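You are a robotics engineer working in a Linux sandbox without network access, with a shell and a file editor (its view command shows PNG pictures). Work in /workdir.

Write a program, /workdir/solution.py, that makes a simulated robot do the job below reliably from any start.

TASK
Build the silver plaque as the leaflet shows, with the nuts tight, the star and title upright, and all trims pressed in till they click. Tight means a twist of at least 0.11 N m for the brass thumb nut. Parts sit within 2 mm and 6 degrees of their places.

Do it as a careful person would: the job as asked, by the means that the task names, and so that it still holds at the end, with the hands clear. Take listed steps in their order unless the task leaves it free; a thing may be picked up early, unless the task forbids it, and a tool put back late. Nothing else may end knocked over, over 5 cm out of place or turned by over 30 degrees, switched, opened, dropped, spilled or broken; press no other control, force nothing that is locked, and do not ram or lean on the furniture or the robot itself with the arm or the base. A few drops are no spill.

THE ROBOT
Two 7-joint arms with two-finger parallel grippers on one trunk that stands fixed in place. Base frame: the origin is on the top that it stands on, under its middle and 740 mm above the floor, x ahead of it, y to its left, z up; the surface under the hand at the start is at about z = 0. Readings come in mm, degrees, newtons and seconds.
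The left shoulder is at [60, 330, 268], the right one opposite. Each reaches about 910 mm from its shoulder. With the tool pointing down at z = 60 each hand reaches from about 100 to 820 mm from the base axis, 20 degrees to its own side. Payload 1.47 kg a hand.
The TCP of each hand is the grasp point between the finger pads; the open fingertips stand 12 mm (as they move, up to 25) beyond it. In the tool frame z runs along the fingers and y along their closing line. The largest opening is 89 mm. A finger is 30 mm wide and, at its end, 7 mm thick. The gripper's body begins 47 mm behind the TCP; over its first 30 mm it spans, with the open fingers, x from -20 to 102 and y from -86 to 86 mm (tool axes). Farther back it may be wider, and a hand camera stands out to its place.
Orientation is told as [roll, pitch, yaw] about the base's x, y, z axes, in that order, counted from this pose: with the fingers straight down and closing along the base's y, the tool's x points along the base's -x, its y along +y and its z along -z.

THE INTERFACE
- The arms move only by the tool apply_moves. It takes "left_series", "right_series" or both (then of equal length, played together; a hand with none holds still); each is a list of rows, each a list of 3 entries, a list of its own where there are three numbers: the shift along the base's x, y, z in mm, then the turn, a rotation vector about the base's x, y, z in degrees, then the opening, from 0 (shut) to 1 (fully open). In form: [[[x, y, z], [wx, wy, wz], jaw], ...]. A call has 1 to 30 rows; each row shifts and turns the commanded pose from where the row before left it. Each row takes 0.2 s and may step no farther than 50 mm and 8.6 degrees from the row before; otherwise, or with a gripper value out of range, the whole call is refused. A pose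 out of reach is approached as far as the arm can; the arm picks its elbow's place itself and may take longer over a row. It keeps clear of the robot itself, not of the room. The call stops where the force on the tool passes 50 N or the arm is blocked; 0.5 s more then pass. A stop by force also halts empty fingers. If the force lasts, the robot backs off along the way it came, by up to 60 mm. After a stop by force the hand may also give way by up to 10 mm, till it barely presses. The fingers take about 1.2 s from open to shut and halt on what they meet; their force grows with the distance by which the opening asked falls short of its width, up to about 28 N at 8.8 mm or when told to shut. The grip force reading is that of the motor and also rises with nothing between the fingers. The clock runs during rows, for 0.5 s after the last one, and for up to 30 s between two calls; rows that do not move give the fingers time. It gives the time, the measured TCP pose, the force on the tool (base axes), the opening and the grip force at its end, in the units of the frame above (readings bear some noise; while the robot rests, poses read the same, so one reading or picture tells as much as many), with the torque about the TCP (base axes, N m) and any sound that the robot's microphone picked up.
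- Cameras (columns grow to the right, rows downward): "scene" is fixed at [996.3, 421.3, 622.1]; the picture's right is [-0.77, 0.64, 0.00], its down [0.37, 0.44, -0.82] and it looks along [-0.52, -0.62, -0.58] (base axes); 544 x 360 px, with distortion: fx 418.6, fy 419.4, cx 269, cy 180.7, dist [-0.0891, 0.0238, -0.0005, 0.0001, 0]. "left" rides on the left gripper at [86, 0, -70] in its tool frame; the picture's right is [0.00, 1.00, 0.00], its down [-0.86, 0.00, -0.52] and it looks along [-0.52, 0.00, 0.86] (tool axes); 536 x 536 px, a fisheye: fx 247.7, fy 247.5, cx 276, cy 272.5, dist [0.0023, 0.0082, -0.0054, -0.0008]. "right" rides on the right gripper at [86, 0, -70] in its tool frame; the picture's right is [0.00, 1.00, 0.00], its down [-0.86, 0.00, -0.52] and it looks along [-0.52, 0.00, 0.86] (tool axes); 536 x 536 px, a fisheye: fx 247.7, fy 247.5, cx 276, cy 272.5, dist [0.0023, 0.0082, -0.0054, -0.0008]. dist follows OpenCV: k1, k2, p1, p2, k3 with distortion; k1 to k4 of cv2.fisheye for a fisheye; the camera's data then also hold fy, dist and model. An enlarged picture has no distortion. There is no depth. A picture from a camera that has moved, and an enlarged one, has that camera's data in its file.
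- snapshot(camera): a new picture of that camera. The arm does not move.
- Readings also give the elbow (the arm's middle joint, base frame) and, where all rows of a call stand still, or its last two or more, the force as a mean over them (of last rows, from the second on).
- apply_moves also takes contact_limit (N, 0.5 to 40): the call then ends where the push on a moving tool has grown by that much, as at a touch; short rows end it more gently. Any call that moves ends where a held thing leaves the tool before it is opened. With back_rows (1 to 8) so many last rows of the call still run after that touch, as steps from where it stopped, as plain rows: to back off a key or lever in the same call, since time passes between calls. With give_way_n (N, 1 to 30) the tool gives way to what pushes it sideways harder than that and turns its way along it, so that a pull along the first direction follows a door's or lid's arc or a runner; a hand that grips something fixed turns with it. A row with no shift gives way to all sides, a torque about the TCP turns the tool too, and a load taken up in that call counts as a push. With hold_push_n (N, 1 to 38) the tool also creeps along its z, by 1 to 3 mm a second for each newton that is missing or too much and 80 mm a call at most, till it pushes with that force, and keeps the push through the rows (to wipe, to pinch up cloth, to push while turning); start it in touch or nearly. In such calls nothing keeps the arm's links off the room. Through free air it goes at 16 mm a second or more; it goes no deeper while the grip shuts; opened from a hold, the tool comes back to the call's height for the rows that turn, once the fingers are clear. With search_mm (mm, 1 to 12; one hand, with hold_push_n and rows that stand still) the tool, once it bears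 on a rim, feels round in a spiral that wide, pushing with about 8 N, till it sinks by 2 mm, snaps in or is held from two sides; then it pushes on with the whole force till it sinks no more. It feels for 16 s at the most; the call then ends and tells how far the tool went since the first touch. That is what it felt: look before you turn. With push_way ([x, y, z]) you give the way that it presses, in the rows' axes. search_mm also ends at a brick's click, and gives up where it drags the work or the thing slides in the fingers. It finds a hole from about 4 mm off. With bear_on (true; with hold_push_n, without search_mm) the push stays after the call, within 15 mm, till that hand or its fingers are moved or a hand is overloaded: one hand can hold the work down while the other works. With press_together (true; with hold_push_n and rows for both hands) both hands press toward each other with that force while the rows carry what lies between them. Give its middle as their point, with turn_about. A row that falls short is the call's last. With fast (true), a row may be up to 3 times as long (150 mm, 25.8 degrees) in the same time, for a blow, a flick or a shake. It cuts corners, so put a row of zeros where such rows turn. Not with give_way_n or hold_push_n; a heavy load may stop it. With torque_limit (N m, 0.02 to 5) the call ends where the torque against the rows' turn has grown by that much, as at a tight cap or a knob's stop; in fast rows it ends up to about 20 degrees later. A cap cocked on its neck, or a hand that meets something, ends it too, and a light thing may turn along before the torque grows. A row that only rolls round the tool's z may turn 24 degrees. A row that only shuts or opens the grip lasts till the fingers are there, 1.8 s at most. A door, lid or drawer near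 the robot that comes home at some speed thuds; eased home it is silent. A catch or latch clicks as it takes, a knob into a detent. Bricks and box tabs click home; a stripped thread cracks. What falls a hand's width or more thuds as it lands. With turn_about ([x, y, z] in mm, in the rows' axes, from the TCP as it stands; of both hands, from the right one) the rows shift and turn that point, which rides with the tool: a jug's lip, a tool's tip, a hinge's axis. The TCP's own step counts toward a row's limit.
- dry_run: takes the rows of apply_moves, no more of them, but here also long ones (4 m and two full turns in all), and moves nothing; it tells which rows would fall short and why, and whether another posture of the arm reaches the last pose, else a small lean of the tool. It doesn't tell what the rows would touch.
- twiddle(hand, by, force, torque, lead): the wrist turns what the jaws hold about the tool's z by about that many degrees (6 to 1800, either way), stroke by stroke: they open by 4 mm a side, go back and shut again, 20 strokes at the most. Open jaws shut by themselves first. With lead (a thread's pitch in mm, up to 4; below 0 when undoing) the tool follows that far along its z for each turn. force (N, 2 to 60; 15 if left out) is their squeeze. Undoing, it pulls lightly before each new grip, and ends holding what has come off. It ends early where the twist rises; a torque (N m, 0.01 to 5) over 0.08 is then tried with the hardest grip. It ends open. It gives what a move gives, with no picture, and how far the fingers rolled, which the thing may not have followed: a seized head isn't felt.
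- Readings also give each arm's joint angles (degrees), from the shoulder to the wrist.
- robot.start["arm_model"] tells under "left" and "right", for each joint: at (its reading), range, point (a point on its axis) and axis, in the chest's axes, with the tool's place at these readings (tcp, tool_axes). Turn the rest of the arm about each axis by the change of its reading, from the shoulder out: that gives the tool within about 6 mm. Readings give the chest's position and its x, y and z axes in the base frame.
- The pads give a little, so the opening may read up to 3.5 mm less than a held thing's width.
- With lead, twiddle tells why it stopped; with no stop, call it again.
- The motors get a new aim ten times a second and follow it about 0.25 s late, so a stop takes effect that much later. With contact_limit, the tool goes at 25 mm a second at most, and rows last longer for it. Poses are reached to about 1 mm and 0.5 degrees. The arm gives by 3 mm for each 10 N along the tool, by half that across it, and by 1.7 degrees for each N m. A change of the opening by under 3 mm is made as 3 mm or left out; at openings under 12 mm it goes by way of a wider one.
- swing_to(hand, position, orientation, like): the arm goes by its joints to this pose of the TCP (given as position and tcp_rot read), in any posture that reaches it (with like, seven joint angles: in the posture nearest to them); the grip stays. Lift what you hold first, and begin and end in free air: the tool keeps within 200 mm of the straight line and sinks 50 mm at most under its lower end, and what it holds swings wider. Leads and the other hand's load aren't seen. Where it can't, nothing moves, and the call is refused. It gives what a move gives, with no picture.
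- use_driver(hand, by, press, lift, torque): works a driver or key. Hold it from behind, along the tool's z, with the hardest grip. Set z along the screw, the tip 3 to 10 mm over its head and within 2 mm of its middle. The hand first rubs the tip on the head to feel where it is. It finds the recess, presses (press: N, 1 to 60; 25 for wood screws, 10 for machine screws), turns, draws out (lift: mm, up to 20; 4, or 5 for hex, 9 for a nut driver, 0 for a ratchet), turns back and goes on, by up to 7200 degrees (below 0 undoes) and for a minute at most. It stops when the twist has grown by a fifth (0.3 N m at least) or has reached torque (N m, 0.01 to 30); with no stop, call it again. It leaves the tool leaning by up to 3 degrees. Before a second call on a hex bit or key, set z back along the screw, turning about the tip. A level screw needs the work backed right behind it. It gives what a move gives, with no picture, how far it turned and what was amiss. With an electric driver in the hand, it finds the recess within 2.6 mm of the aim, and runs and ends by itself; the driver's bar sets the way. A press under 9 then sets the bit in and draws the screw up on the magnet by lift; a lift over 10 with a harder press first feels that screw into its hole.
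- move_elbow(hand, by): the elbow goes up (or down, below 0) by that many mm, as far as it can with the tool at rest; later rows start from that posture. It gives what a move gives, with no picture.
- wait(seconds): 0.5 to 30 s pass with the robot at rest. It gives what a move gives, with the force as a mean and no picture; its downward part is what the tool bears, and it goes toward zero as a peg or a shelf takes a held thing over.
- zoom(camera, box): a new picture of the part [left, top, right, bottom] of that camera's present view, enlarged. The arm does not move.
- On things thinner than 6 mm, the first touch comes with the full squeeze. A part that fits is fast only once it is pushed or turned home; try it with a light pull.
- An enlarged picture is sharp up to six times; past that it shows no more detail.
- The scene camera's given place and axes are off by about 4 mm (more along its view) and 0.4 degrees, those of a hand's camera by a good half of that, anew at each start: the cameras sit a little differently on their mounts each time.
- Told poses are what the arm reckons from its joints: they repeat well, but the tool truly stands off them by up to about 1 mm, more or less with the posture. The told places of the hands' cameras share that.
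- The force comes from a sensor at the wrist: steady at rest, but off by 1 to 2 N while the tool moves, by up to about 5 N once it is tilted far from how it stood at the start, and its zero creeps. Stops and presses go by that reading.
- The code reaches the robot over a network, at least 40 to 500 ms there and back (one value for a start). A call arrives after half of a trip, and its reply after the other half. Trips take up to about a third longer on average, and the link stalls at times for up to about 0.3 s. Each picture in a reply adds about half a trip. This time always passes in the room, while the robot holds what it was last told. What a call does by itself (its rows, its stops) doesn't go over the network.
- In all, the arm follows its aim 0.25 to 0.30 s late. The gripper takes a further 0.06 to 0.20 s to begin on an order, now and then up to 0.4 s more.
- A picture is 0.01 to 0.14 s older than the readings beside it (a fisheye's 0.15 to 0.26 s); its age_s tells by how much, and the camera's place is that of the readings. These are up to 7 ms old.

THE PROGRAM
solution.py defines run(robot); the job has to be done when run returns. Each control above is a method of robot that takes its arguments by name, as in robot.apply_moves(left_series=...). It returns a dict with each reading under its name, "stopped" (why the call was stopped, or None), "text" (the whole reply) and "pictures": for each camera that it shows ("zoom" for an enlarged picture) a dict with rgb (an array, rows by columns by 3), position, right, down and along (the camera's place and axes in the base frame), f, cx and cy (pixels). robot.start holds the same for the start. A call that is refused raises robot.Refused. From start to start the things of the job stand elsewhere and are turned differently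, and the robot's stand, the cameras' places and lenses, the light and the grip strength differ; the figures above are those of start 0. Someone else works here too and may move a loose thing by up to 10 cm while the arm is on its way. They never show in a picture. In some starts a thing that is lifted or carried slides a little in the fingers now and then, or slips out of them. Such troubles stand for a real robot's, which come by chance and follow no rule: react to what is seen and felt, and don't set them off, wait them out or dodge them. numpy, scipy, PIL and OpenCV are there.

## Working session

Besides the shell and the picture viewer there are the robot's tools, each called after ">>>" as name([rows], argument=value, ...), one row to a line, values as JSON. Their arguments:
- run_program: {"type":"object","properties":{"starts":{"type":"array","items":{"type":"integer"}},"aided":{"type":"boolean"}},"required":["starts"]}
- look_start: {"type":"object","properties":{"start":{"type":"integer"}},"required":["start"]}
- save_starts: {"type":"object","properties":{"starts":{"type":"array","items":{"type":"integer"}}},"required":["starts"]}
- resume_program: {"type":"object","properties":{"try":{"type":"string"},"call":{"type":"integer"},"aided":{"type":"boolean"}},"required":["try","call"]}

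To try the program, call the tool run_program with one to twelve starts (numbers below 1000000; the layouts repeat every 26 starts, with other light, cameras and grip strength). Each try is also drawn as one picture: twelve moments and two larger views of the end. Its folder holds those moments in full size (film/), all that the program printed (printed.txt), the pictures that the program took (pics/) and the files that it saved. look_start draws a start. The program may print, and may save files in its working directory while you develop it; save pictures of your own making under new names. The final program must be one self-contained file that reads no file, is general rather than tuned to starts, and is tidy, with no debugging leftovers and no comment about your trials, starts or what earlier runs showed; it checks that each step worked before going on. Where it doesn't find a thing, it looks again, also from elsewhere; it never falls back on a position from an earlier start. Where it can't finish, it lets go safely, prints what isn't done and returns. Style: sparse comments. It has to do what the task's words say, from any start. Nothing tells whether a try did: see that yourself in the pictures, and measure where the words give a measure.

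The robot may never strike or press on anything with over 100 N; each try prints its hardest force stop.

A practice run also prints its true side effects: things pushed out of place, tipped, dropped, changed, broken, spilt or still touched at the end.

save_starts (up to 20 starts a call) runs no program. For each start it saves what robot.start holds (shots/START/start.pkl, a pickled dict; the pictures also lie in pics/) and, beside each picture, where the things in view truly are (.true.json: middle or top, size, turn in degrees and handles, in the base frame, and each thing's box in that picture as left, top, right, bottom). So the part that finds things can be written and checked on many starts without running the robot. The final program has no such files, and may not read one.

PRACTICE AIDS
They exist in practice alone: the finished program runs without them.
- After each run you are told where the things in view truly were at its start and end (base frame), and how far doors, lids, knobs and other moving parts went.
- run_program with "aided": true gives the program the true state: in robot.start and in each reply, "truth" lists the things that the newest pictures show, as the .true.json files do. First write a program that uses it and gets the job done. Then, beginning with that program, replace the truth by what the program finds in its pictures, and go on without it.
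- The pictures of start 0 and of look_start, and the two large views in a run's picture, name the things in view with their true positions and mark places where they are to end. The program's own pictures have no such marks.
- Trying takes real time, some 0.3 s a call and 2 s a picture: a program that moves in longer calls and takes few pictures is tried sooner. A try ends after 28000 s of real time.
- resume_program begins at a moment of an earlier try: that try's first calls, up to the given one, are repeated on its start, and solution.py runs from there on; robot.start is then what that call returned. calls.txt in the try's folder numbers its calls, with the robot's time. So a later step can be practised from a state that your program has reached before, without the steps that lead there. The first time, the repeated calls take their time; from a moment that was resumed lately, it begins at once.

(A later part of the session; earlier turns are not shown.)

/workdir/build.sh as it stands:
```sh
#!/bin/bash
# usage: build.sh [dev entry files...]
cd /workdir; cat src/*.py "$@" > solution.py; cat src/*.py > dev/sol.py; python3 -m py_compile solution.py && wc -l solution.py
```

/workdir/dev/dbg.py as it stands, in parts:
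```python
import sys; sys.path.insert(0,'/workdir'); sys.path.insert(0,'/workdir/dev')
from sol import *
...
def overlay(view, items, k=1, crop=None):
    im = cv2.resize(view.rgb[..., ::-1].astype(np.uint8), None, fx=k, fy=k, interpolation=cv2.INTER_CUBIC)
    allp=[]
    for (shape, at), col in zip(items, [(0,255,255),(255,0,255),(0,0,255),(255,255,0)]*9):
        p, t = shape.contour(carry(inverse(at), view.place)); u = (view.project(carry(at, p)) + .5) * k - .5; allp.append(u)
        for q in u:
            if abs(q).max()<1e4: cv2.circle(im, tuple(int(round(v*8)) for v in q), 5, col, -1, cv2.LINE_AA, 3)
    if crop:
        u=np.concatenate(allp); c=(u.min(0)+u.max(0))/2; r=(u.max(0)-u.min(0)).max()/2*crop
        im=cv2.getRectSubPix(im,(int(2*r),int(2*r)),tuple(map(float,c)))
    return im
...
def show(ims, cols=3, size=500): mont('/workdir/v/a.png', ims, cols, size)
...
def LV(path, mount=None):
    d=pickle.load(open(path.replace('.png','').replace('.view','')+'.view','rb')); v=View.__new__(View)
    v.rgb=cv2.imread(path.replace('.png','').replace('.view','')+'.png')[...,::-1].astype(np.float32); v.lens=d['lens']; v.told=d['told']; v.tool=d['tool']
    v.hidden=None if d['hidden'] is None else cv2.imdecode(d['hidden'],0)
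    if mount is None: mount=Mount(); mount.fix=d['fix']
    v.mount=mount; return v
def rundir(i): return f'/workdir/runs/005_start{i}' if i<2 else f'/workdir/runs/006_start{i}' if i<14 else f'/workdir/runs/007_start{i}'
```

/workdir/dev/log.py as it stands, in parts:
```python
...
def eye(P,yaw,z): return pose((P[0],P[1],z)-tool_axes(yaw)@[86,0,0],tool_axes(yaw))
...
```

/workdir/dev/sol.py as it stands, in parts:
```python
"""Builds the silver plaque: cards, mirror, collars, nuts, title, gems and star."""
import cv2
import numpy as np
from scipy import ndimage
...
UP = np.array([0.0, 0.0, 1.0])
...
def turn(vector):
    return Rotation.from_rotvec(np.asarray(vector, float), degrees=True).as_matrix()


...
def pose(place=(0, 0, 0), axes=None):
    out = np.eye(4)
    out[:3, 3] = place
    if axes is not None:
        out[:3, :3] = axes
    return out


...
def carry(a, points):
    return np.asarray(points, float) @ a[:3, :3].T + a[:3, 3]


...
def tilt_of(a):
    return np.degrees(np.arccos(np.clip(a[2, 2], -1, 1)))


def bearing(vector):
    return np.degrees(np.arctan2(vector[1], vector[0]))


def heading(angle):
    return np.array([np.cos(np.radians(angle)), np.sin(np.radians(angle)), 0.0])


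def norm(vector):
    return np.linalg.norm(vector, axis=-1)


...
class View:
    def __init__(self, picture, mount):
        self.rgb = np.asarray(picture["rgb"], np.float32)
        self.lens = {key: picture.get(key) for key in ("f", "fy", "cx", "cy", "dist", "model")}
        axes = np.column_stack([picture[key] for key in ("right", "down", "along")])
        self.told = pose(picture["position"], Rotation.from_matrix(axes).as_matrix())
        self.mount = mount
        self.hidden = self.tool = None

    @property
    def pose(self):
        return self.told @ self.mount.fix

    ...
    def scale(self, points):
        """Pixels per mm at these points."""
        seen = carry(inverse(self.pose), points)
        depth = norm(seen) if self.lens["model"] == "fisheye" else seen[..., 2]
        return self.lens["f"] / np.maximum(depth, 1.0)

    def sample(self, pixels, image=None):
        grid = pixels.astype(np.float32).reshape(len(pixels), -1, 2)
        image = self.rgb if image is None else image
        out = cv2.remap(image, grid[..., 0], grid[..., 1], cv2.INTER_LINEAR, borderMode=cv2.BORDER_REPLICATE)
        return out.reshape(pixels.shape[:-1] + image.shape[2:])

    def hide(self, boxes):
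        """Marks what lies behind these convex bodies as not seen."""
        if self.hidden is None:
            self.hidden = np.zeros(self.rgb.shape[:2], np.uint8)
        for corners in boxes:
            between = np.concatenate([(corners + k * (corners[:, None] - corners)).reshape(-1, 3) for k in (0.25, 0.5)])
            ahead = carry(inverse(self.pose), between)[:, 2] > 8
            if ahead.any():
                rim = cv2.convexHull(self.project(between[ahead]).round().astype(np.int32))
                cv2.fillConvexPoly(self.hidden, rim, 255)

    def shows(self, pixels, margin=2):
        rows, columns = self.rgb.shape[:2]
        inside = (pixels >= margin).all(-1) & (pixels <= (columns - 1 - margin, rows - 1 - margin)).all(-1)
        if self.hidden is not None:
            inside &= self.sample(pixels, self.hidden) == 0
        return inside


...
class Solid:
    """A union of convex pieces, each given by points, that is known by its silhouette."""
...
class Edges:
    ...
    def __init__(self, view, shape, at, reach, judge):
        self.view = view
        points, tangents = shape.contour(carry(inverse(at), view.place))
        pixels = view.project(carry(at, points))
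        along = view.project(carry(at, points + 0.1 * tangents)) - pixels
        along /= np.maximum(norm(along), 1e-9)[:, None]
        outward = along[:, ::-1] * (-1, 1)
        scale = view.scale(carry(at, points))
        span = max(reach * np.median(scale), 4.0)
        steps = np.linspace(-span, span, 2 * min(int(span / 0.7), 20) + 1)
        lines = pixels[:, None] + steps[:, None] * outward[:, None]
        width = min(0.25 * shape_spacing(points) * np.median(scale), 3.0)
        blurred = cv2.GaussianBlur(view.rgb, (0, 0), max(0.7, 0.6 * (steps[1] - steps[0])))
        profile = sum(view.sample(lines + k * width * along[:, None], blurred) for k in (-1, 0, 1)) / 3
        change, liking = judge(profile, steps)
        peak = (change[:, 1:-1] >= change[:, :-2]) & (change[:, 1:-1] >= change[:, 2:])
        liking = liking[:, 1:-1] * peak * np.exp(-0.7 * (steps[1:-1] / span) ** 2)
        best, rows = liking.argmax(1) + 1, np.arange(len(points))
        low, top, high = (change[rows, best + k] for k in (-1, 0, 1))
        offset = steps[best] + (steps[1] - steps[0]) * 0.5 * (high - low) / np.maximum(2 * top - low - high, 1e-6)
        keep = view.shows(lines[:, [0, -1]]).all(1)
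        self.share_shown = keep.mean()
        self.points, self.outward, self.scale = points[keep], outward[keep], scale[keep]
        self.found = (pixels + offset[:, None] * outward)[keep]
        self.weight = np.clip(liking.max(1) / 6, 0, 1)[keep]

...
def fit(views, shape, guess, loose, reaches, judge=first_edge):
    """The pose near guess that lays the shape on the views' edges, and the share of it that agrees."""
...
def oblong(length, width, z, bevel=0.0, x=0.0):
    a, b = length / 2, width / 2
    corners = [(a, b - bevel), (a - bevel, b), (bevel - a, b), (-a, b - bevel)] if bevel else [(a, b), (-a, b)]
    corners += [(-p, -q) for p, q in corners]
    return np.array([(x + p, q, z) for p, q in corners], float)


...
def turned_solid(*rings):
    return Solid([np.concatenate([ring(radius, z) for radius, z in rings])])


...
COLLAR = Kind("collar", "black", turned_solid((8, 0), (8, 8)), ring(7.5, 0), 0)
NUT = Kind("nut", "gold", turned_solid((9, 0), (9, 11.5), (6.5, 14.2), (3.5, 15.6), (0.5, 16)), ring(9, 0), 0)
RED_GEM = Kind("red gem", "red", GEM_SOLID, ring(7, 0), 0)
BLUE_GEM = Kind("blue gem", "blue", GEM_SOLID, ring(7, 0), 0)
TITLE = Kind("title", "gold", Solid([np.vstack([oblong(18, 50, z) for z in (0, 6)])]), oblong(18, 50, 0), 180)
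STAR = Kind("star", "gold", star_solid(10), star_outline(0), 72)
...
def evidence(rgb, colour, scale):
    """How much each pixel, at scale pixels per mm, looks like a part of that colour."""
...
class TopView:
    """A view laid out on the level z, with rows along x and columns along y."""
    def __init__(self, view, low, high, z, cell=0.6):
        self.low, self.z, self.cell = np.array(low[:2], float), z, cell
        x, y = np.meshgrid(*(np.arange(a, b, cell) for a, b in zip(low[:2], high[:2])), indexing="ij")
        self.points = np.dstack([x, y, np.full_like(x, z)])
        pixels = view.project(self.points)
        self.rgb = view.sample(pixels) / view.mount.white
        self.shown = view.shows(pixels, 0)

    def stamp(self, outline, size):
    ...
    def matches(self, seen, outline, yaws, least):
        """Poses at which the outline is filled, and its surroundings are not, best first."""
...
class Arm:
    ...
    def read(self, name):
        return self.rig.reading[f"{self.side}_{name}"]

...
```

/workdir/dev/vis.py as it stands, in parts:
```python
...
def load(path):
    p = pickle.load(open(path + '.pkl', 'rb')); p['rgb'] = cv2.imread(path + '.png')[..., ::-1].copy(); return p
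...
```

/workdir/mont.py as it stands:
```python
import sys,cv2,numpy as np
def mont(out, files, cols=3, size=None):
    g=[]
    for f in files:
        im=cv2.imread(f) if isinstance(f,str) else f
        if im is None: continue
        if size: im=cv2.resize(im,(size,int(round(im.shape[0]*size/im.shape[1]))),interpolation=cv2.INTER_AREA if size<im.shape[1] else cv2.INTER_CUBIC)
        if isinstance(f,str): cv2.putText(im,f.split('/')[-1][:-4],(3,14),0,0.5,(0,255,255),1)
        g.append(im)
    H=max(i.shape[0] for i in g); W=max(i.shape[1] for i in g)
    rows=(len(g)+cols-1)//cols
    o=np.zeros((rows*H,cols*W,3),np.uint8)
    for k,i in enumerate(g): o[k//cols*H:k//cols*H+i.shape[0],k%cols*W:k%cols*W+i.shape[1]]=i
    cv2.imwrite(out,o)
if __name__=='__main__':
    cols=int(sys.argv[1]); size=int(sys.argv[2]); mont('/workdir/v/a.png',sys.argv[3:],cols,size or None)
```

>>> run_program(starts=[2,5,9,12,23,17], aided=true)

```text
start 2: the program ran to its end; ended at 91 s after 95 calls; force stops 0; side effects: none; picture: runs/013_start2/film.png
truly, at the start (base frame, mm): plaque back middle [399.0, -43.0, 31.0], turned 83.0 degrees; brown window card middle [391.0, -305.0, 17.0], turned 90.0 degrees; black window card middle [549.0, -419.0, 17.0], turned 90.0 degrees; blue window card middle [391.0, -191.0, 17.0], turned 90.0 degrees; red window card middle [549.0, -305.0, 17.0], turned 90.0 degrees; silver window card middle [391.0, -419.0, 17.0], turned 90.0 degrees; mirror tile middle [549.0, -191.0, 16.0], turned 90.0 degrees; black collar middle [522.0, 111.0, 10.0], turned 1.0 degrees; black collar middle [561.0, 39.0, 4.0], turned -12.0 degrees; black collar middle [607.0, 72.0, 8.0], turned -146.0 degrees; black collar middle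 [532.0, 259.0, 10.0], turned -118.0 degrees; brass thumb nut middle [484.0, 158.0, 14.0], turned -108.0 degrees; brass thumb nut middle [434.0, 65.0, 8.0], turned 156.0 degrees; brass thumb nut middle [585.0, 170.0, 14.0], turned 152.0 degrees; brass thumb nut middle [344.0, 280.0, 8.0], turned -131.0 degrees; blue gem stud middle [491.0, 92.0, 14.0], turned 119.0 degrees
truly, at the end (base frame, mm): plaque back middle [399.0, -43.0, 31.0], turned 83.0 degrees; brown window card middle [391.0, -305.0, 17.0], turned 90.0 degrees; black window card middle [549.0, -419.0, 17.0], turned 90.0 degrees; blue window card middle [391.0, -191.0, 17.0], turned 90.0 degrees; red window card middle [549.0, -305.0, 17.0], turned 90.0 degrees; silver window card middle [391.0, -419.0, 17.0], turned 90.0 degrees; mirror tile middle [549.0, -191.0, 16.0], turned 90.0 degrees; black collar middle [522.0, 111.0, 10.0], turned 1.0 degrees; black collar middle [561.0, 39.0, 4.0], turned -12.0 degrees; black collar middle [607.0, 72.0, 8.0], turned -146.0 degrees; black collar middle [532.0, 259.0, 10.0], turned -118.0 degrees; brass thumb nut middle [484.0, 158.0, 14.0], turned -108.0 degrees; brass thumb nut middle [434.0, 65.0, 8.0], turned 156.0 degrees; brass thumb nut middle [585.0, 170.0, 14.0], turned 152.0 degrees; brass thumb nut middle [344.0, 280.0, 8.0], turned -131.0 degrees; blue gem stud middle [491.0, 92.0, 14.0], turned 119.0 degrees
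cal [ 391.13 -191.77   13.98    0.01    0.01  179.95] 0.9162938525636861 [ 1.42  2.08  1.32 -0.12 -0.08  0.12]
collar 0.99 [531.8 258.4  10.    0.    0.    0. ]
blue gem 0.99 [396.2 115.6  10.    0.    0.    0. ]
red gem 0.98 [381.8 234.4  10.    0.    0.    0. ]
nut 0.97 [344.6 279.4  10.    0.    0.    0. ]
nut 0.97 [434.   64.6  10.    0.    0.    0. ]
nut 0.94 [485. 157.  10.   0.   0.   0.]
collar 0.94 [522.2 111.4  10.    0.    0.    0. ]
title 0.94 [404.  306.4  10.    0.    0.   72. ]
star 0.9 [344.   91.6  10.    0.    0.   63. ]
nut 0.9 [584.6 170.8  10.    0.    0.    0. ]
blue gem 0.88 [488.6  91.   10.    0.    0.    0. ]
collar 0.85 [607.4  71.8  10.    0.    0.    0. ]
collar 0.79 [562.4  39.4  10.    0.    0.    0. ]

start 5: the program ran to its end; ended at 93 s after 95 calls; force stops 0; side effects: none; picture: runs/013_start5/film.png
truly, at the start (base frame, mm): plaque back middle [405.0, -42.0, 31.0], turned 92.0 degrees; brown window card middle [391.0, -305.0, 17.0], turned 90.0 degrees; black window card middle [549.0, -419.0, 17.0], turned 90.0 degrees; blue window card middle [391.0, -191.0, 17.0], turned 90.0 degrees; red window card middle [549.0, -305.0, 17.0], turned 90.0 degrees; silver window card middle [391.0, -419.0, 17.0], turned 90.0 degrees; mirror tile middle [549.0, -191.0, 16.0], turned 90.0 degrees; black collar middle [391.0, 67.0, 4.0], turned 77.0 degrees; black collar middle [427.0, 69.0, 7.0], turned -132.0 degrees; black collar middle [345.0, 276.0, 7.0], turned -97.0 degrees; black collar middle [575.0, 286.0, 10.0], turned -166.0 degrees; brass thumb nut middle [569.0, 107.0, 14.0], turned 20.0 degrees; brass thumb nut middle [540.0, 54.0, 8.0], turned -160.0 degrees; brass thumb nut middle [345.0,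 111.0, 11.0], turned -133.0 degrees; brass thumb nut middle [619.0, 210.0, 9.0], turned 79.0 degrees; blue gem stud middle [381.0, 116.0, 14.0], turned -178.0 degrees
truly, at the end (base frame, mm): plaque back middle [405.0, -42.0, 31.0], turned 92.0 degrees; brown window card middle [391.0, -305.0, 17.0], turned 90.0 degrees; black window card middle [549.0, -419.0, 17.0], turned 90.0 degrees; blue window card middle [391.0, -191.0, 17.0], turned 90.0 degrees; red window card middle [549.0, -305.0, 17.0], turned 90.0 degrees; silver window card middle [391.0, -419.0, 17.0], turned 90.0 degrees; mirror tile middle [549.0, -191.0, 16.0], turned 90.0 degrees; black collar middle [391.0, 67.0, 4.0], turned 77.0 degrees; black collar middle [427.0, 69.0, 7.0], turned -132.0 degrees; black collar middle [345.0, 276.0, 7.0], turned -97.0 degrees; black collar middle [575.0, 286.0, 10.0], turned -166.0 degrees; brass thumb nut middle [569.0, 107.0, 14.0], turned 20.0 degrees; brass thumb nut middle [540.0, 54.0, 8.0], turned -160.0 degrees; brass thumb nut middle [345.0, 111.0, 11.0], turned -133.0 degrees; brass thumb nut middle [619.0, 210.0, 9.0], turned 79.0 degrees; blue gem stud middle [381.0, 116.0, 14.0], turned -178.0 degrees
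cal [ 391.14 -190.78   14.03    0.11    0.11  179.78] 0.8609665202577547 [-0.52  0.62  2.75 -0.23 -0.24  0.14]
blue gem 0.99 [377.6 117.2  10.    0.    0.    0. ]
star 0.99 [390.8 185.6  10.    0.    0.   54. ]
blue gem 0.99 [481.4 133.4  10.    0.    0.    0. ]
red gem 0.98 [518.  224.6  10.    0.    0.    0. ]
nut 0.97 [617.  210.2  10.    0.    0.    0. ]
nut 0.96 [345.2 111.8  10.    0.    0.    0. ]
nut 0.95 [539.   54.2  10.    0.    0.    0. ]
collar 0.93 [426.2  69.8  10.    0.    0.    0. ]
title 0.92 [447.8 249.2  10.    0.    0.    0. ]
collar 0.9 [573.8 287.6  10.    0.    0.    0. ]
nut 0.87 [566.6 107.6  10.    0.    0.    0. ]
collar 0.78 [391.4  68.6  10.    0.    0.    0. ]
collar 0.68 [343.4 276.8  10.    0.    0.    0. ]

start 9: the program ran to its end; ended at 134 s after 95 calls; force stops 0; side effects: none; picture: runs/013_start9/film.png
truly, at the start (base frame, mm): plaque back middle [465.0, 63.0, 31.0], turned 93.0 degrees; brown window card middle [391.0, -205.0, 17.0], turned 90.0 degrees; black window card middle [549.0, -319.0, 17.0], turned 90.0 degrees; blue window card middle [391.0, -91.0, 17.0], turned 90.0 degrees; red window card middle [549.0, -205.0, 17.0], turned 90.0 degrees; silver window card middle [391.0, -319.0, 17.0], turned 90.0 degrees; mirror tile middle [549.0, -91.0, 16.0], turned 90.0 degrees; black collar middle [404.0, 221.0, 10.0], turned -98.0 degrees; black collar middle [540.0, 232.0, 10.0], turned -160.0 degrees; black collar middle [596.0, 362.0, 10.0], turned -20.0 degrees; black collar middle [533.0, 314.0, 10.0], turned 173.0 degrees; brass thumb nut middle [535.0, 163.0, 8.0], turned -95.0 degrees; brass thumb nut middle [388.0, 187.0, 14.0], turned -1.0 degrees; brass thumb nut middle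 [343.0, 344.0, 8.0], turned 161.0 degrees; brass thumb nut middle [346.0, 205.0, 11.0], turned 139.0 degrees; blue gem stud middle [436.0, 149.0, 8.0], turned 137.0 degrees
truly, at the end (base frame, mm): plaque back middle [465.0, 63.0, 31.0], turned 93.0 degrees; brown window card middle [391.0, -205.0, 17.0], turned 90.0 degrees; black window card middle [549.0, -319.0, 17.0], turned 90.0 degrees; blue window card middle [391.0, -91.0, 17.0], turned 90.0 degrees; red window card middle [549.0, -205.0, 17.0], turned 90.0 degrees; silver window card middle [391.0, -319.0, 17.0], turned 90.0 degrees; mirror tile middle [549.0, -91.0, 16.0], turned 90.0 degrees; black collar middle [404.0, 221.0, 10.0], turned -98.0 degrees; black collar middle [540.0, 232.0, 10.0], turned -160.0 degrees; black collar middle [596.0, 362.0, 10.0], turned -20.0 degrees; black collar middle [533.0, 314.0, 10.0], turned 173.0 degrees; brass thumb nut middle [535.0, 163.0, 8.0], turned -95.0 degrees; brass thumb nut middle [388.0, 187.0, 14.0], turned -1.0 degrees; brass thumb nut middle [343.0, 344.0, 8.0], turned 161.0 degrees; brass thumb nut middle [346.0, 205.0, 11.0], turned 139.0 degrees; blue gem stud middle [436.0, 149.0, 8.0], turned 137.0 degrees
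cal [ 390.5   -91.64   14.09    0.06   -0.05 -179.96] 0.9354445231337271 [ 1.29 -0.59  4.67 -0.01 -0.03 -0.11]
star 0.99 [391.4 285.2  10.    0.    0.   54. ]
nut 0.98 [345.2 342.8  10.    0.    0.    0. ]
collar 0.98 [539.6 231.2  10.    0.    0.    0. ]
blue gem 0.98 [440.  149.6  10.    0.    0.    0. ]
nut 0.97 [347.  204.8  10.    0.    0.    0. ]
title 0.97 [490.4 393.8  10.    0.    0.  144. ]
red gem 0.96 [590.6 272.   10.    0.    0.    0. ]
nut 0.96 [535.4 163.4  10.    0.    0.    0. ]
collar 0.95 [533.  314.6  10.    0.    0.    0. ]
blue gem 0.91 [408.8 207.8  10.    0.    0.    0. ]
nut 0.89 [386.6 186.2  10.    0.    0.    0. ]
collar 0.86 [596.6 362.   10.    0.    0.    0. ]
collar 0.84 [404.  222.2  10.    0.    0.    0. ]

start 12: the program ran to its end; ended at 120 s after 95 calls; force stops 0; side effects: none; picture: runs/013_start12/film.png
truly, at the start (base frame, mm): plaque back middle [404.0, 71.0, 31.0], turned 88.0 degrees; brown window card middle [391.0, -205.0, 17.0], turned 90.0 degrees; black window card middle [549.0, -319.0, 17.0], turned 90.0 degrees; blue window card middle [391.0, -91.0, 17.0], turned 90.0 degrees; red window card middle [549.0, -205.0, 17.0], turned 90.0 degrees; silver window card middle [391.0, -319.0, 17.0], turned 90.0 degrees; mirror tile middle [549.0, -91.0, 16.0], turned 90.0 degrees; black collar middle [414.0, 222.0, 10.0], turned -118.0 degrees; black collar middle [493.0, 245.0, 10.0], turned -98.0 degrees; black collar middle [369.0, 344.0, 10.0], turned 20.0 degrees; black collar middle [585.0, 174.0, 8.0], turned 56.0 degrees; brass thumb nut middle [527.0, 169.0, 8.0], turned -62.0 degrees; brass thumb nut middle [477.0, 204.0, 14.0], turned 67.0 degrees; brass thumb nut middle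 [551.0, 391.0, 14.0], turned 108.0 degrees; brass thumb nut middle [480.0, 300.0, 14.0], turned 64.0 degrees; blue gem stud middle [461.0, 166.0, 8.0], turned -102.0 degrees
truly, at the end (base frame, mm): plaque back middle [404.0, 71.0, 31.0], turned 88.0 degrees; brown window card middle [391.0, -205.0, 17.0], turned 90.0 degrees; black window card middle [549.0, -319.0, 17.0], turned 90.0 degrees; blue window card middle [391.0, -91.0, 17.0], turned 90.0 degrees; red window card middle [549.0, -205.0, 17.0], turned 90.0 degrees; silver window card middle [391.0, -319.0, 17.0], turned 90.0 degrees; mirror tile middle [549.0, -91.0, 16.0], turned 90.0 degrees; black collar middle [414.0, 222.0, 10.0], turned -118.0 degrees; black collar middle [493.0, 245.0, 10.0], turned -98.0 degrees; black collar middle [369.0, 344.0, 10.0], turned 20.0 degrees; black collar middle [585.0, 174.0, 8.0], turned 56.0 degrees; brass thumb nut middle [527.0, 169.0, 8.0], turned -62.0 degrees; brass thumb nut middle [477.0, 204.0, 14.0], turned 67.0 degrees; brass thumb nut middle [551.0, 391.0, 14.0], turned 108.0 degrees; brass thumb nut middle [480.0, 300.0, 14.0], turned 64.0 degrees; blue gem stud middle [461.0, 166.0, 8.0], turned -102.0 degrees
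cal [ 392.54  -91.4    13.93    0.15   -0.09 -179.94] 0.8820703221150497 [ 1.49  1.18 -2.8   0.08  0.25 -0.14]
collar 1.0 [493.4 245.2  10.    0.    0.    0. ]
blue gem 1.0 [410.  164.8  10.    0.    0.    0. ]
collar 1.0 [415.4 222.4  10.    0.    0.    0. ]
blue gem 1.0 [462.2 166.   10.    0.    0.    0. ]
collar 0.95 [586.4 176.8  10.    0.    0.    0. ]
nut 0.94 [528.8 169.6  10.    0.    0.    0. ]
nut 0.94 [550.4 392.2  10.    0.    0.    0. ]
nut 0.92 [479.6 301.   10.    0.    0.    0. ]
title 0.91 [408.8 297.4  10.    0.    0.  153. ]
red gem 0.91 [367.4 435.4  10.    0.    0.    0. ]
star 0.89 [339.8 205.6  10.    0.    0.    0. ]
nut 0.88 [477.2 204.4  10.    0.    0.    0. ]
collar 0.85 [369.8 344.8  10.    0.    0.    0. ]

start 23: the program ran to its end; ended at 108 s after 95 calls; force stops 0; side effects: none; picture: runs/013_start23/film.png
truly, at the start (base frame, mm): plaque back middle [462.0, 16.0, 31.0], turned 92.0 degrees; brown window card middle [391.0, -255.0, 17.0], turned 90.0 degrees; black window card middle [549.0, -369.0, 17.0], turned 90.0 degrees; blue window card middle [391.0, -141.0, 17.0], turned 90.0 degrees; red window card middle [549.0, -255.0, 17.0], turned 90.0 degrees; silver window card middle [391.0, -369.0, 17.0], turned 90.0 degrees; mirror tile middle [549.0, -141.0, 16.0], turned 90.0 degrees; black collar middle [513.0, 156.0, 10.0], turned 15.0 degrees; black collar middle [545.0, 156.0, 10.0], turned 83.0 degrees; black collar middle [505.0, 389.0, 4.0], turned 41.0 degrees; black collar middle [510.0, 331.0, 10.0], turned -104.0 degrees; brass thumb nut middle [492.0, 110.0, 8.0], turned 132.0 degrees; brass thumb nut middle [414.0, 111.0, 9.0], turned -174.0 degrees; brass thumb nut middle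 [536.0, 240.0, 14.0], turned -42.0 degrees; brass thumb nut middle [489.0, 288.0, 14.0], turned 2.0 degrees; blue gem stud middle [358.0, 160.0, 14.0], turned 93.0 degrees
truly, at the end (base frame, mm): plaque back middle [462.0, 16.0, 31.0], turned 92.0 degrees; brown window card middle [391.0, -255.0, 17.0], turned 90.0 degrees; black window card middle [549.0, -369.0, 17.0], turned 90.0 degrees; blue window card middle [391.0, -141.0, 17.0], turned 90.0 degrees; red window card middle [549.0, -255.0, 17.0], turned 90.0 degrees; silver window card middle [391.0, -369.0, 17.0], turned 90.0 degrees; mirror tile middle [549.0, -141.0, 16.0], turned 90.0 degrees; black collar middle [513.0, 156.0, 10.0], turned 15.0 degrees; black collar middle [545.0, 156.0, 10.0], turned 83.0 degrees; black collar middle [505.0, 389.0, 4.0], turned 41.0 degrees; black collar middle [510.0, 331.0, 10.0], turned -104.0 degrees; brass thumb nut middle [492.0, 110.0, 8.0], turned 132.0 degrees; brass thumb nut middle [414.0, 111.0, 9.0], turned -174.0 degrees; brass thumb nut middle [536.0, 240.0, 14.0], turned -42.0 degrees; brass thumb nut middle [489.0, 288.0, 14.0], turned 2.0 degrees; blue gem stud middle [358.0, 160.0, 14.0], turned 93.0 degrees
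cal [ 391.8  -141.05   14.     -0.01   -0.08 -179.44] 0.8812115548383674 [-0.86  1.56  0.75  0.46  0.3  -0.64]
blue gem 1.0 [356.6 159.6  10.    0.    0.    0. ]
blue gem 0.99 [374.6 124.8  10.    0.    0.    0. ]
star 0.99 [392.6 303.   10.    0.    0.   63. ]
nut 0.94 [534.8 240.6  10.    0.    0.    0. ]
nut 0.94 [495.2 109.8  10.    0.    0.    0. ]
title 0.92 [617.6 280.2  10.    0.    0.   45. ]
collar 0.92 [545.6 156.   10.    0.    0.    0. ]
nut 0.9 [489.8 286.8  10.    0.    0.    0. ]
red gem 0.84 [326.  220.8  10.    0.    0.    0. ]
collar 0.84 [514.4 156.   10.    0.    0.    0. ]
nut 0.79 [416.  112.2  10.    0.    0.    0. ]
collar 0.76 [504.2 390.   10.    0.    0.    0. ]
collar 0.74 [511.4 330.   10.    0.    0.    0. ]

start 17: the program ran to its end; ended at 93 s after 95 calls; force stops 0; side effects: none; picture: runs/013_start17/film.png
truly, at the start (base frame, mm): plaque back middle [475.0, -32.0, 31.0], turned -86.0 degrees; brown window card middle [391.0, -305.0, 17.0], turned 90.0 degrees; black window card middle [549.0, -419.0, 17.0], turned 90.0 degrees; blue window card middle [391.0, -191.0, 17.0], turned 90.0 degrees; red window card middle [549.0, -305.0, 17.0], turned 90.0 degrees; silver window card middle [391.0, -419.0, 17.0], turned 90.0 degrees; mirror tile middle [549.0, -191.0, 16.0], turned 90.0 degrees; black collar middle [413.0, 150.0, 10.0], turned 85.0 degrees; black collar middle [554.0, 67.0, 7.0], turned -9.0 degrees; black collar middle [616.0, 253.0, 4.0], turned 72.0 degrees; black collar middle [397.0, 258.0, 10.0], turned -53.0 degrees; brass thumb nut middle [461.0, 64.0, 8.0], turned -1.0 degrees; brass thumb nut middle [565.0, 160.0, 14.0], turned -41.0 degrees; brass thumb nut middle [615.0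, 112.0, 11.0], turned 108.0 degrees; brass thumb nut middle [617.0, 180.0, 8.0], turned 82.0 degrees; blue gem stud middle [513.0, 66.0, 8.0], turned 120.0 degrees
truly, at the end (base frame, mm): plaque back middle [475.0, -32.0, 31.0], turned -86.0 degrees; brown window card middle [391.0, -305.0, 17.0], turned 90.0 degrees; black window card middle [549.0, -419.0, 17.0], turned 90.0 degrees; blue window card middle [391.0, -191.0, 17.0], turned 90.0 degrees; red window card middle [549.0, -305.0, 17.0], turned 90.0 degrees; silver window card middle [391.0, -419.0, 17.0], turned 90.0 degrees; mirror tile middle [549.0, -191.0, 16.0], turned 90.0 degrees; black collar middle [413.0, 150.0, 10.0], turned 85.0 degrees; black collar middle [554.0, 67.0, 7.0], turned -9.0 degrees; black collar middle [616.0, 253.0, 4.0], turned 72.0 degrees; black collar middle [397.0, 258.0, 10.0], turned -53.0 degrees; brass thumb nut middle [461.0, 64.0, 8.0], turned -1.0 degrees; brass thumb nut middle [565.0, 160.0, 14.0], turned -41.0 degrees; brass thumb nut middle [615.0, 112.0, 11.0], turned 108.0 degrees; brass thumb nut middle [617.0, 180.0, 8.0], turned 82.0 degrees; blue gem stud middle [513.0, 66.0, 8.0], turned 120.0 degrees
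cal [ 390.75 -191.57   13.96   -0.04    0.07  179.79] 0.9111230724983923 [-0.83  1.23 -1.35 -0.35 -0.18  0.24]
blue gem 1.0 [513.2  66.   10.    0.    0.    0. ]
collar 1.0 [413.  149.4  10.    0.    0.    0. ]
collar 0.99 [396.2 258.6  10.    0.    0.    0. ]
nut 0.99 [617. 180.  10.   0.   0.   0.]
blue gem 0.99 [488.  115.8  10.    0.    0.    0. ]
red gem 0.98 [387.8 186.   10.    0.    0.    0. ]
title 0.95 [552.2 277.2  10.    0.    0.   27. ]
collar 0.94 [554.6  67.8  10.    0.    0.    0. ]
nut 0.93 [615.2 111.6  10.    0.    0.    0. ]
nut 0.91 [460.4  63.6  10.    0.    0.    0. ]
nut 0.87 [563.6 160.2  10.    0.    0.    0. ]
star 0.87 [340.4 212.4  10.    0.    0.   63. ]
collar 0.85 [615.2 252.6  10.    0.    0.    0. ]
```

```bash
cd /workdir; cat >> src/d_finding.py <<'E'


def tinted(view, colour, place):
    """The view with a fourth layer that tells where the colour is."""
    out = copy.copy(view)
    out.rgb = np.dstack([view.rgb, evidence(view.rgb / view.mount.white, colour, float(view.scale(place)))])
    out.blurs = {}
    return out


def tinted_edge(profile, steps):
    """Favours edges with the part's colour inside and without it outside."""
    change = norm(np.gradient(profile[..., :3], axis=1)) * 150 / (profile[..., :3].mean(-1) + 40)
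    stride = max(1, int(round(3 / (steps[1] - steps[0]))))
    tint = np.pad(profile[..., 3], ((0, 0), (stride, stride)), "edge")
    inside, outside = tint[:, :-2 * stride], tint[:, 2 * stride:]
    return change, np.minimum(change, 8 + change / 4) * (0.1 + inside * (1.25 - outside))


def crossing(eyes, points):
    """The point nearest to the lines of sight."""
    rays = (points - eyes) / norm(points - eyes)[:, None]
    across = np.eye(3) - rays[:, :, None] * rays[:, None]
    return np.linalg.solve(across.sum(0) + 1e-4 * np.eye(3), np.einsum("nij,nj->i", across, eyes) + 1e-4 * points[0])


def locate(views, kind, rough):
    """The pose of the small part near rough, however it lies, and how well it fits."""
    views = [tinted(view, kind.colour, rough) for view in views]
    sights = []
    for view in views:
        top = TopView(view, rough - 45, rough + 45, rough[2])
        found = top.matches(top.rgb[..., 3], kind.outline, np.arange(0, kind.period or 1, 6), 0.25)
        if found:
            sights.append((view.place, max(found, key=lambda f: f[0] - norm(f[1][:3, 3] - rough) / 50)[1]))
    if len(sights) < 2:
        return None, 0.0
    middle = crossing(np.array([eye for eye, _ in sights]), np.array([at[:3, 3] for _, at in sights]))
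    solid = Solid([piece - UP * kind.height / 2 for piece in kind.solid.pieces])
    level, loose = pose(middle, sights[1][1][:3, :3]), (4, 4, 4, 15, 15, 8)
    best = fit(views, solid, level, (4, 4, 4, 0, 0, 8 * bool(kind.period)), (4, 2, 1, 1), tinted_edge)
    free = fit(views, solid, best[0], loose, (2, 1, 1), tinted_edge)
    if best[1] < 0.85 or tilt_of(free[0]) > 5:
        tilts = (25,) if kind.period else (30, 60, 90)
        tries = [fit(views, solid, pose(middle, turn(tilt * heading(way)) @ level[:3, :3]), loose, (3, 2), tinted_edge)
                 for tilt in tilts for way in range(0, 360, 45)]
        tries = [fit(views, solid, at, loose, (2, 1, 1), tinted_edge)
                 for at, _ in sorted(tries + [free], key=lambda t: -t[1])[:4]]
        free = max(tries, key=lambda t: t[1])
        if free[1] > best[1] + 0.04 and tilt_of(free[0]) > 5:
            best = free
    return best[0] @ pose(-UP * kind.height / 2), best[1]
E
python3 - <<'E'
s=open('/workdir/src/b_vision.py').read()
s=s.replace('''        blurred = cv2.GaussianBlur(view.rgb, (0, 0), max(0.7, 0.6 * (steps[1] - steps[0])))
''','''        blurred = view.blurred(0.6 * (steps[1] - steps[0]))
''')
s=s.replace('''    def hide(self, boxes):''','''    def blurred(self, radius):
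        radius = max(0.7, round(2 * radius) / 2)
        if radius not in self.blurs:
            self.blurs[radius] = cv2.GaussianBlur(self.rgb, (0, 0), radius)
        return self.blurs[radius]

    def hide(self, boxes):''')
s=s.replace("        self.hidden = self.tool = None\n","        self.hidden = self.tool = None\n        self.blurs = {}\n")
s=s.replace('''        keep = view.shows(lines[:, [0, -1]]).all(1)''','''        offset = np.clip(offset, -span, span)
        keep = view.shows(lines[:, [0, -1]]).all(1)''')
open('/workdir/src/b_vision.py','w').write(s)
s=open('/workdir/src/d_finding.py').read()
s=s.replace('''        self.rgb = view.sample(pixels) / view.mount.white
''','''        self.rgb = view.sample(pixels)
        self.rgb[..., :3] /= view.mount.white
''')
open('/workdir/src/d_finding.py','w').write(s)
s=open('/workdir/src/a_geometry.py').read()
s=s.replace("import cv2\n","import copy\n\nimport cv2\n")
open('/workdir/src/a_geometry.py','w').write(s)
s=open('/workdir/dev/dbg.py').read()
s=s.replace("v.mount=mount; return v","v.mount=mount; v.blurs={}; return v").replace("im = cv2.resize(view.rgb[..., ::-1]","im = cv2.resize(view.rgb[..., 2::-1]")
s+='''
import sol
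KINDS={k.name:k for k in (COLLAR,NUT,RED_GEM,BLUE_GEM,TITLE,STAR)}
def captures(run):
    found,white=pickle.load(open(run+'/found.pkl','rb'))
    for n,(k,s,a) in enumerate(found):
        vs=[LV(f) for f in sorted(glob.glob(f'{run}/*_p{n:02d}_*.view'))]
        for v in vs: v.mount.white=white
        yield n,KINDS[k],a,vs
'''
open('/workdir/dev/dbg.py','w').write(s)
E
./build.sh
cat > /tmp/t8.py <<'E'
import sys,time; sys.path.insert(0,'/workdir/dev')
from dbg import *
ims=[]; kinds=sys.argv[1].split(',')
for i in sys.argv[2:]:
    T=json.load(open(f'shots/{i}/pics/000_scene.true.json'))['things']
    for n,k,a,vs in captures(f'runs/013_start{i}'):
        if k.name.split()[-1] not in kinds: continue
        t0=time.time(); at,q=locate(vs,k,a[:3,3]); c=carry(at,UP*k.height/2)
        t=[t for t in T if norm(c[:2]-t['centre'][:2])<8 and k.name.split()[-1] in t['name']]
        print(i,n,k.name,f'q{q:.2f} z{at[2,3]:.1f} low{carry(at,k.solid.points)[:,2].min():.1f} tilt{tilt_of(at):.0f} az{bearing(at[:,2]):.0f}',(c-t[0]['centre'],t[0]['tilt']) if t else '',f'{time.time()-t0:.1f}s')
        if q<0.8 or k.period:
            for v in vs: im=overlay(v,[(k.solid,at)],2,1.5); im=cv2.resize(im,(300,300)); cv2.putText(im,f'{i}.{n}',(3,14),0,.5,(0,0,255)); ims.append(im)
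if ims: show(ims[:36],6,300)
E
python3 /tmp/t8.py title,star 2 5 9 12 23 17
```

```text
689 solution.py
2 7 title q0.62 z5.0 low0.7 tilt26 az77  0.6s
2 8 star q0.65 z5.3 low1.5 tilt12 az170  0.6s
5 1 star q0.73 z5.9 low5.9 tilt0 az0  0.6s
5 8 title q0.70 z12.2 low6.3 tilt40 az-1  0.6s
9 0 star q0.63 z6.9 low6.9 tilt0 az0  0.6s
9 5 title q0.56 z12.6 low10.1 tilt14 az144  0.6s
12 8 title q0.56 z12.7 low7.8 tilt33 az-23  0.6s
12 10 star q0.67 z3.8 low0.4 tilt11 az-178  0.6s
23 2 star q0.61 z7.2 low7.2 tilt0 az0  0.6s
23 5 title q0.52 z9.0 low1.6 tilt20 az-102  0.6s
17 6 title q0.53 z10.8 low7.5 tilt20 az25  0.6s
17 11 star q0.67 z3.7 low0.3 tilt11 az175  0.5s
```

View /workdir/v/a.png

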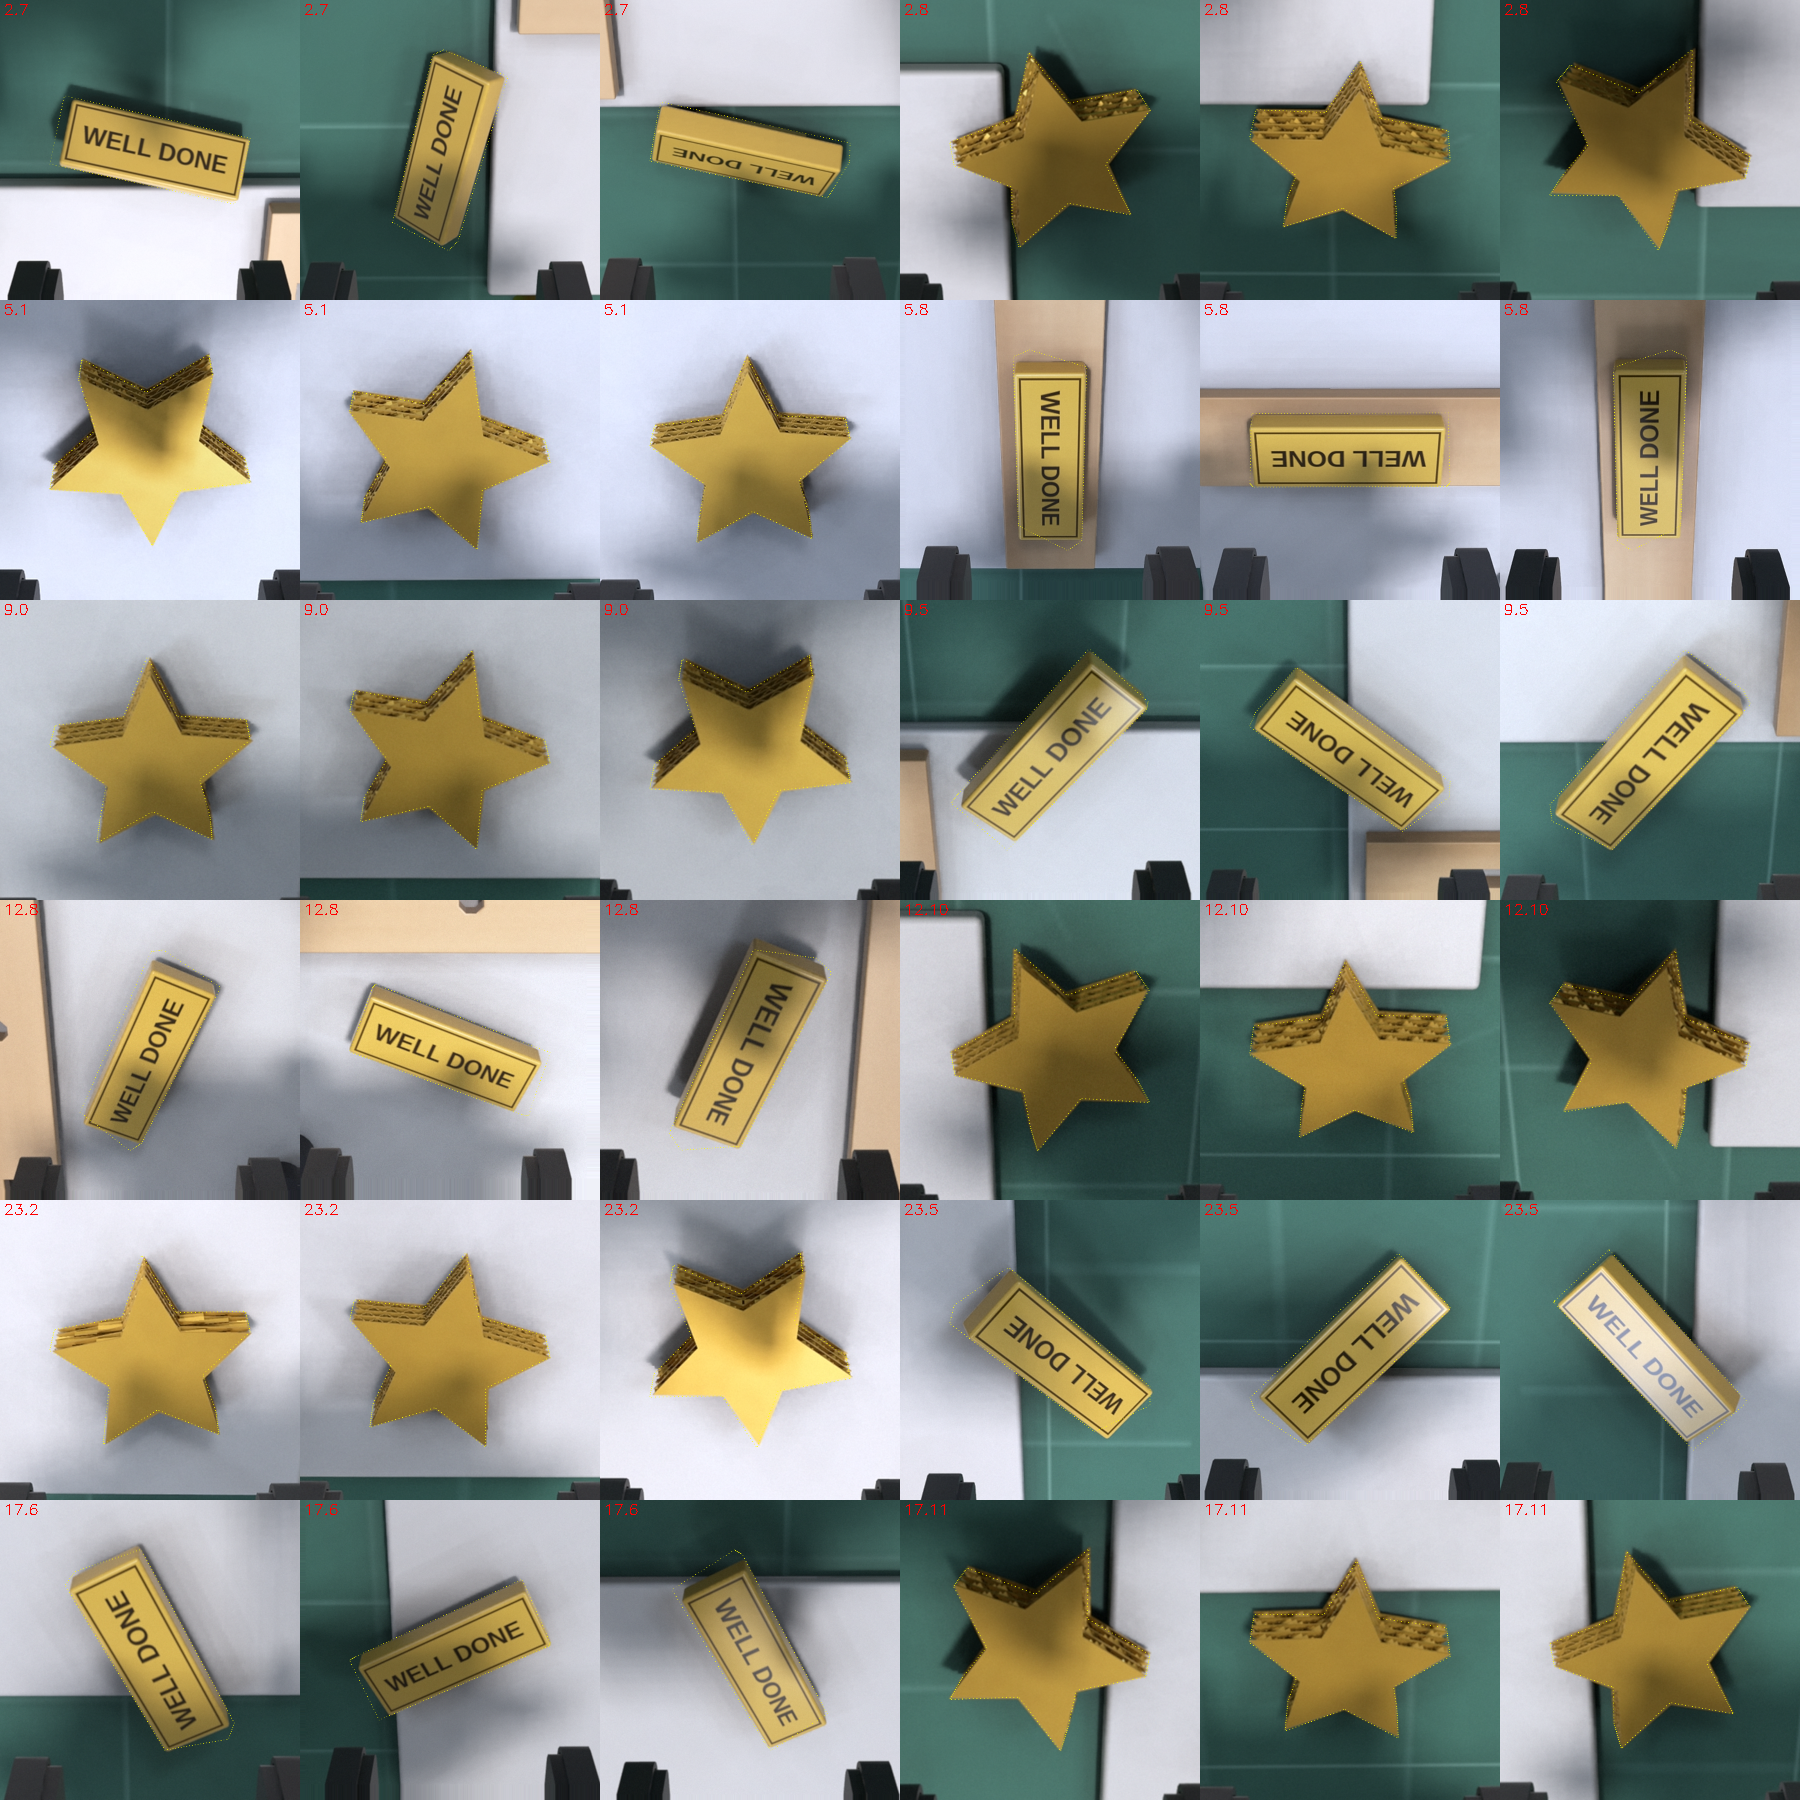

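```bash
cd /workdir; cat > /tmp/t9.py <<'E'
import sys,time; sys.path.insert(0,'/workdir/dev')
from dbg import *
from scipy.optimize import minimize
def mk_title(w,l,t,b): return Solid([np.vstack([oblong(w-i,l-i,z,b) for i,z in ((1.4*b,0),(0,.7*b),(0,t-.7*b),(1.4*b,t))])])
def mk_star(R,r,t):
    c=np.array([(R,r)[k%2]*heading(36*k) for k in range(10)]); ps=[c[[(k-1)%10,k,k+1]] for k in range(0,10,2)]
    return Solid([np.vstack([np.vstack([p,-.3*p[1]])+UP*z for z in (0,t)]) for p in ps])
M={'title':(mk_title,[17,46,7,.7]),'star':(mk_star,[22,10,11]),'nut':(lambda r,h,H,r2:turned_solid((r,0),(r,h),(r2,h+.55*(H-h)),(r2/2,H-.4),(.5,H)),[8.9,11.5,16,6.5]),
 'gem':(lambda r,h,r2,H:turned_solid((r,0),(r,h),(r2,H)),[6.9,8.5,4,11.5]),'collar':(lambda r,h:turned_solid((r,0),(r,h)),[8,8])}
name=sys.argv[1]; mk,x0=M[name]; data=[]
if name=='title': TITLE.solid=mk(*x0); TITLE.height=7
for i in (2,5,9,12,23,17):
    for n,k,a,vs in captures(f'runs/013_start{i}'):
        if k.name.split()[-1]==name:
            at,q=locate(vs,k,a[:3,3]); data.append([[tinted(v,k.colour,at[:3,3]) for v in vs],at])
data.sort(key=lambda d:-tilt_of(d[1])); data=data[:3]+data[-3:]
def cost(x):
    s=mk(*x); return -np.mean([fit(vs,s,at,(3,3,3,9,9,9),(1.2,1),tinted_edge)[1] for vs,at in data])
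x=np.array(x0,float); c=cost(x)
for st in (.6,.3,.15):
    for rep in range(2):
      for j in range(len(x)):
        for sg in (1,-1):
            while 1:
                y=x.copy(); y[j]+=sg*st; d=cost(y) if y[j]>0 else 0
                if d<c-1e-3: x,c=y,d
                else: break
      for d in data: d[1]=fit(d[0],mk(*x),d[1],(3,3,3,9,9,9),(1.5,1,1),tinted_edge)[0]
      c=cost(x)
print(name,x,c,[(round(d[1][2,3],1),round(tilt_of(d[1]))) for d in data])
E
(python3 /tmp/t9.py title; python3 /tmp/t9.py nut; python3 /tmp/t9.py collar) & (python3 /tmp/t9.py star; python3 /tmp/t9.py gem); wait
```

```text
title [17.   46.15  8.2   0.7 ] -0.7358899788050074 [(np.float64(4.9), 35), (np.float64(8.3), 18), (np.float64(9.5), 10), (np.float64(11.0), 4), (np.float64(11.4), 5), (np.float64(10.4), 6)]
star [21.7 10.6 10.7] -0.8079302476822373 [(np.float64(4.7), 13), (np.float64(2.9), 11), (np.float64(2.9), 11), (np.float64(6.4), 1), (np.float64(5.3), 0), (np.float64(6.7), 1)]
gem [ 6.9   8.2   4.15 10.9 ] -0.7078765699988545 [(np.float64(6.8), 90), (np.float64(13.0), 50), (np.float64(11.6), 8), (np.float64(4.0), 3), (np.float64(9.9), 3), (np.float64(9.7), 3)]
nut [ 8.9 11.8 16.   7.1] -0.6581561008751372 [(np.float64(9.6), 91), (np.float64(7.3), 87), (np.float64(3.2), 27), (np.float64(-0.3), 5), (np.float64(0.1), 2), (np.float64(5.2), 1)]
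collar [7.85 8.  ] -0.6086196420763647 [(np.float64(6.8), 91), (np.float64(5.4), 44), (np.float64(5.2), 36), (np.float64(1.0), 6), (np.float64(5.6), 2), (np.float64(5.4), 2)]
```

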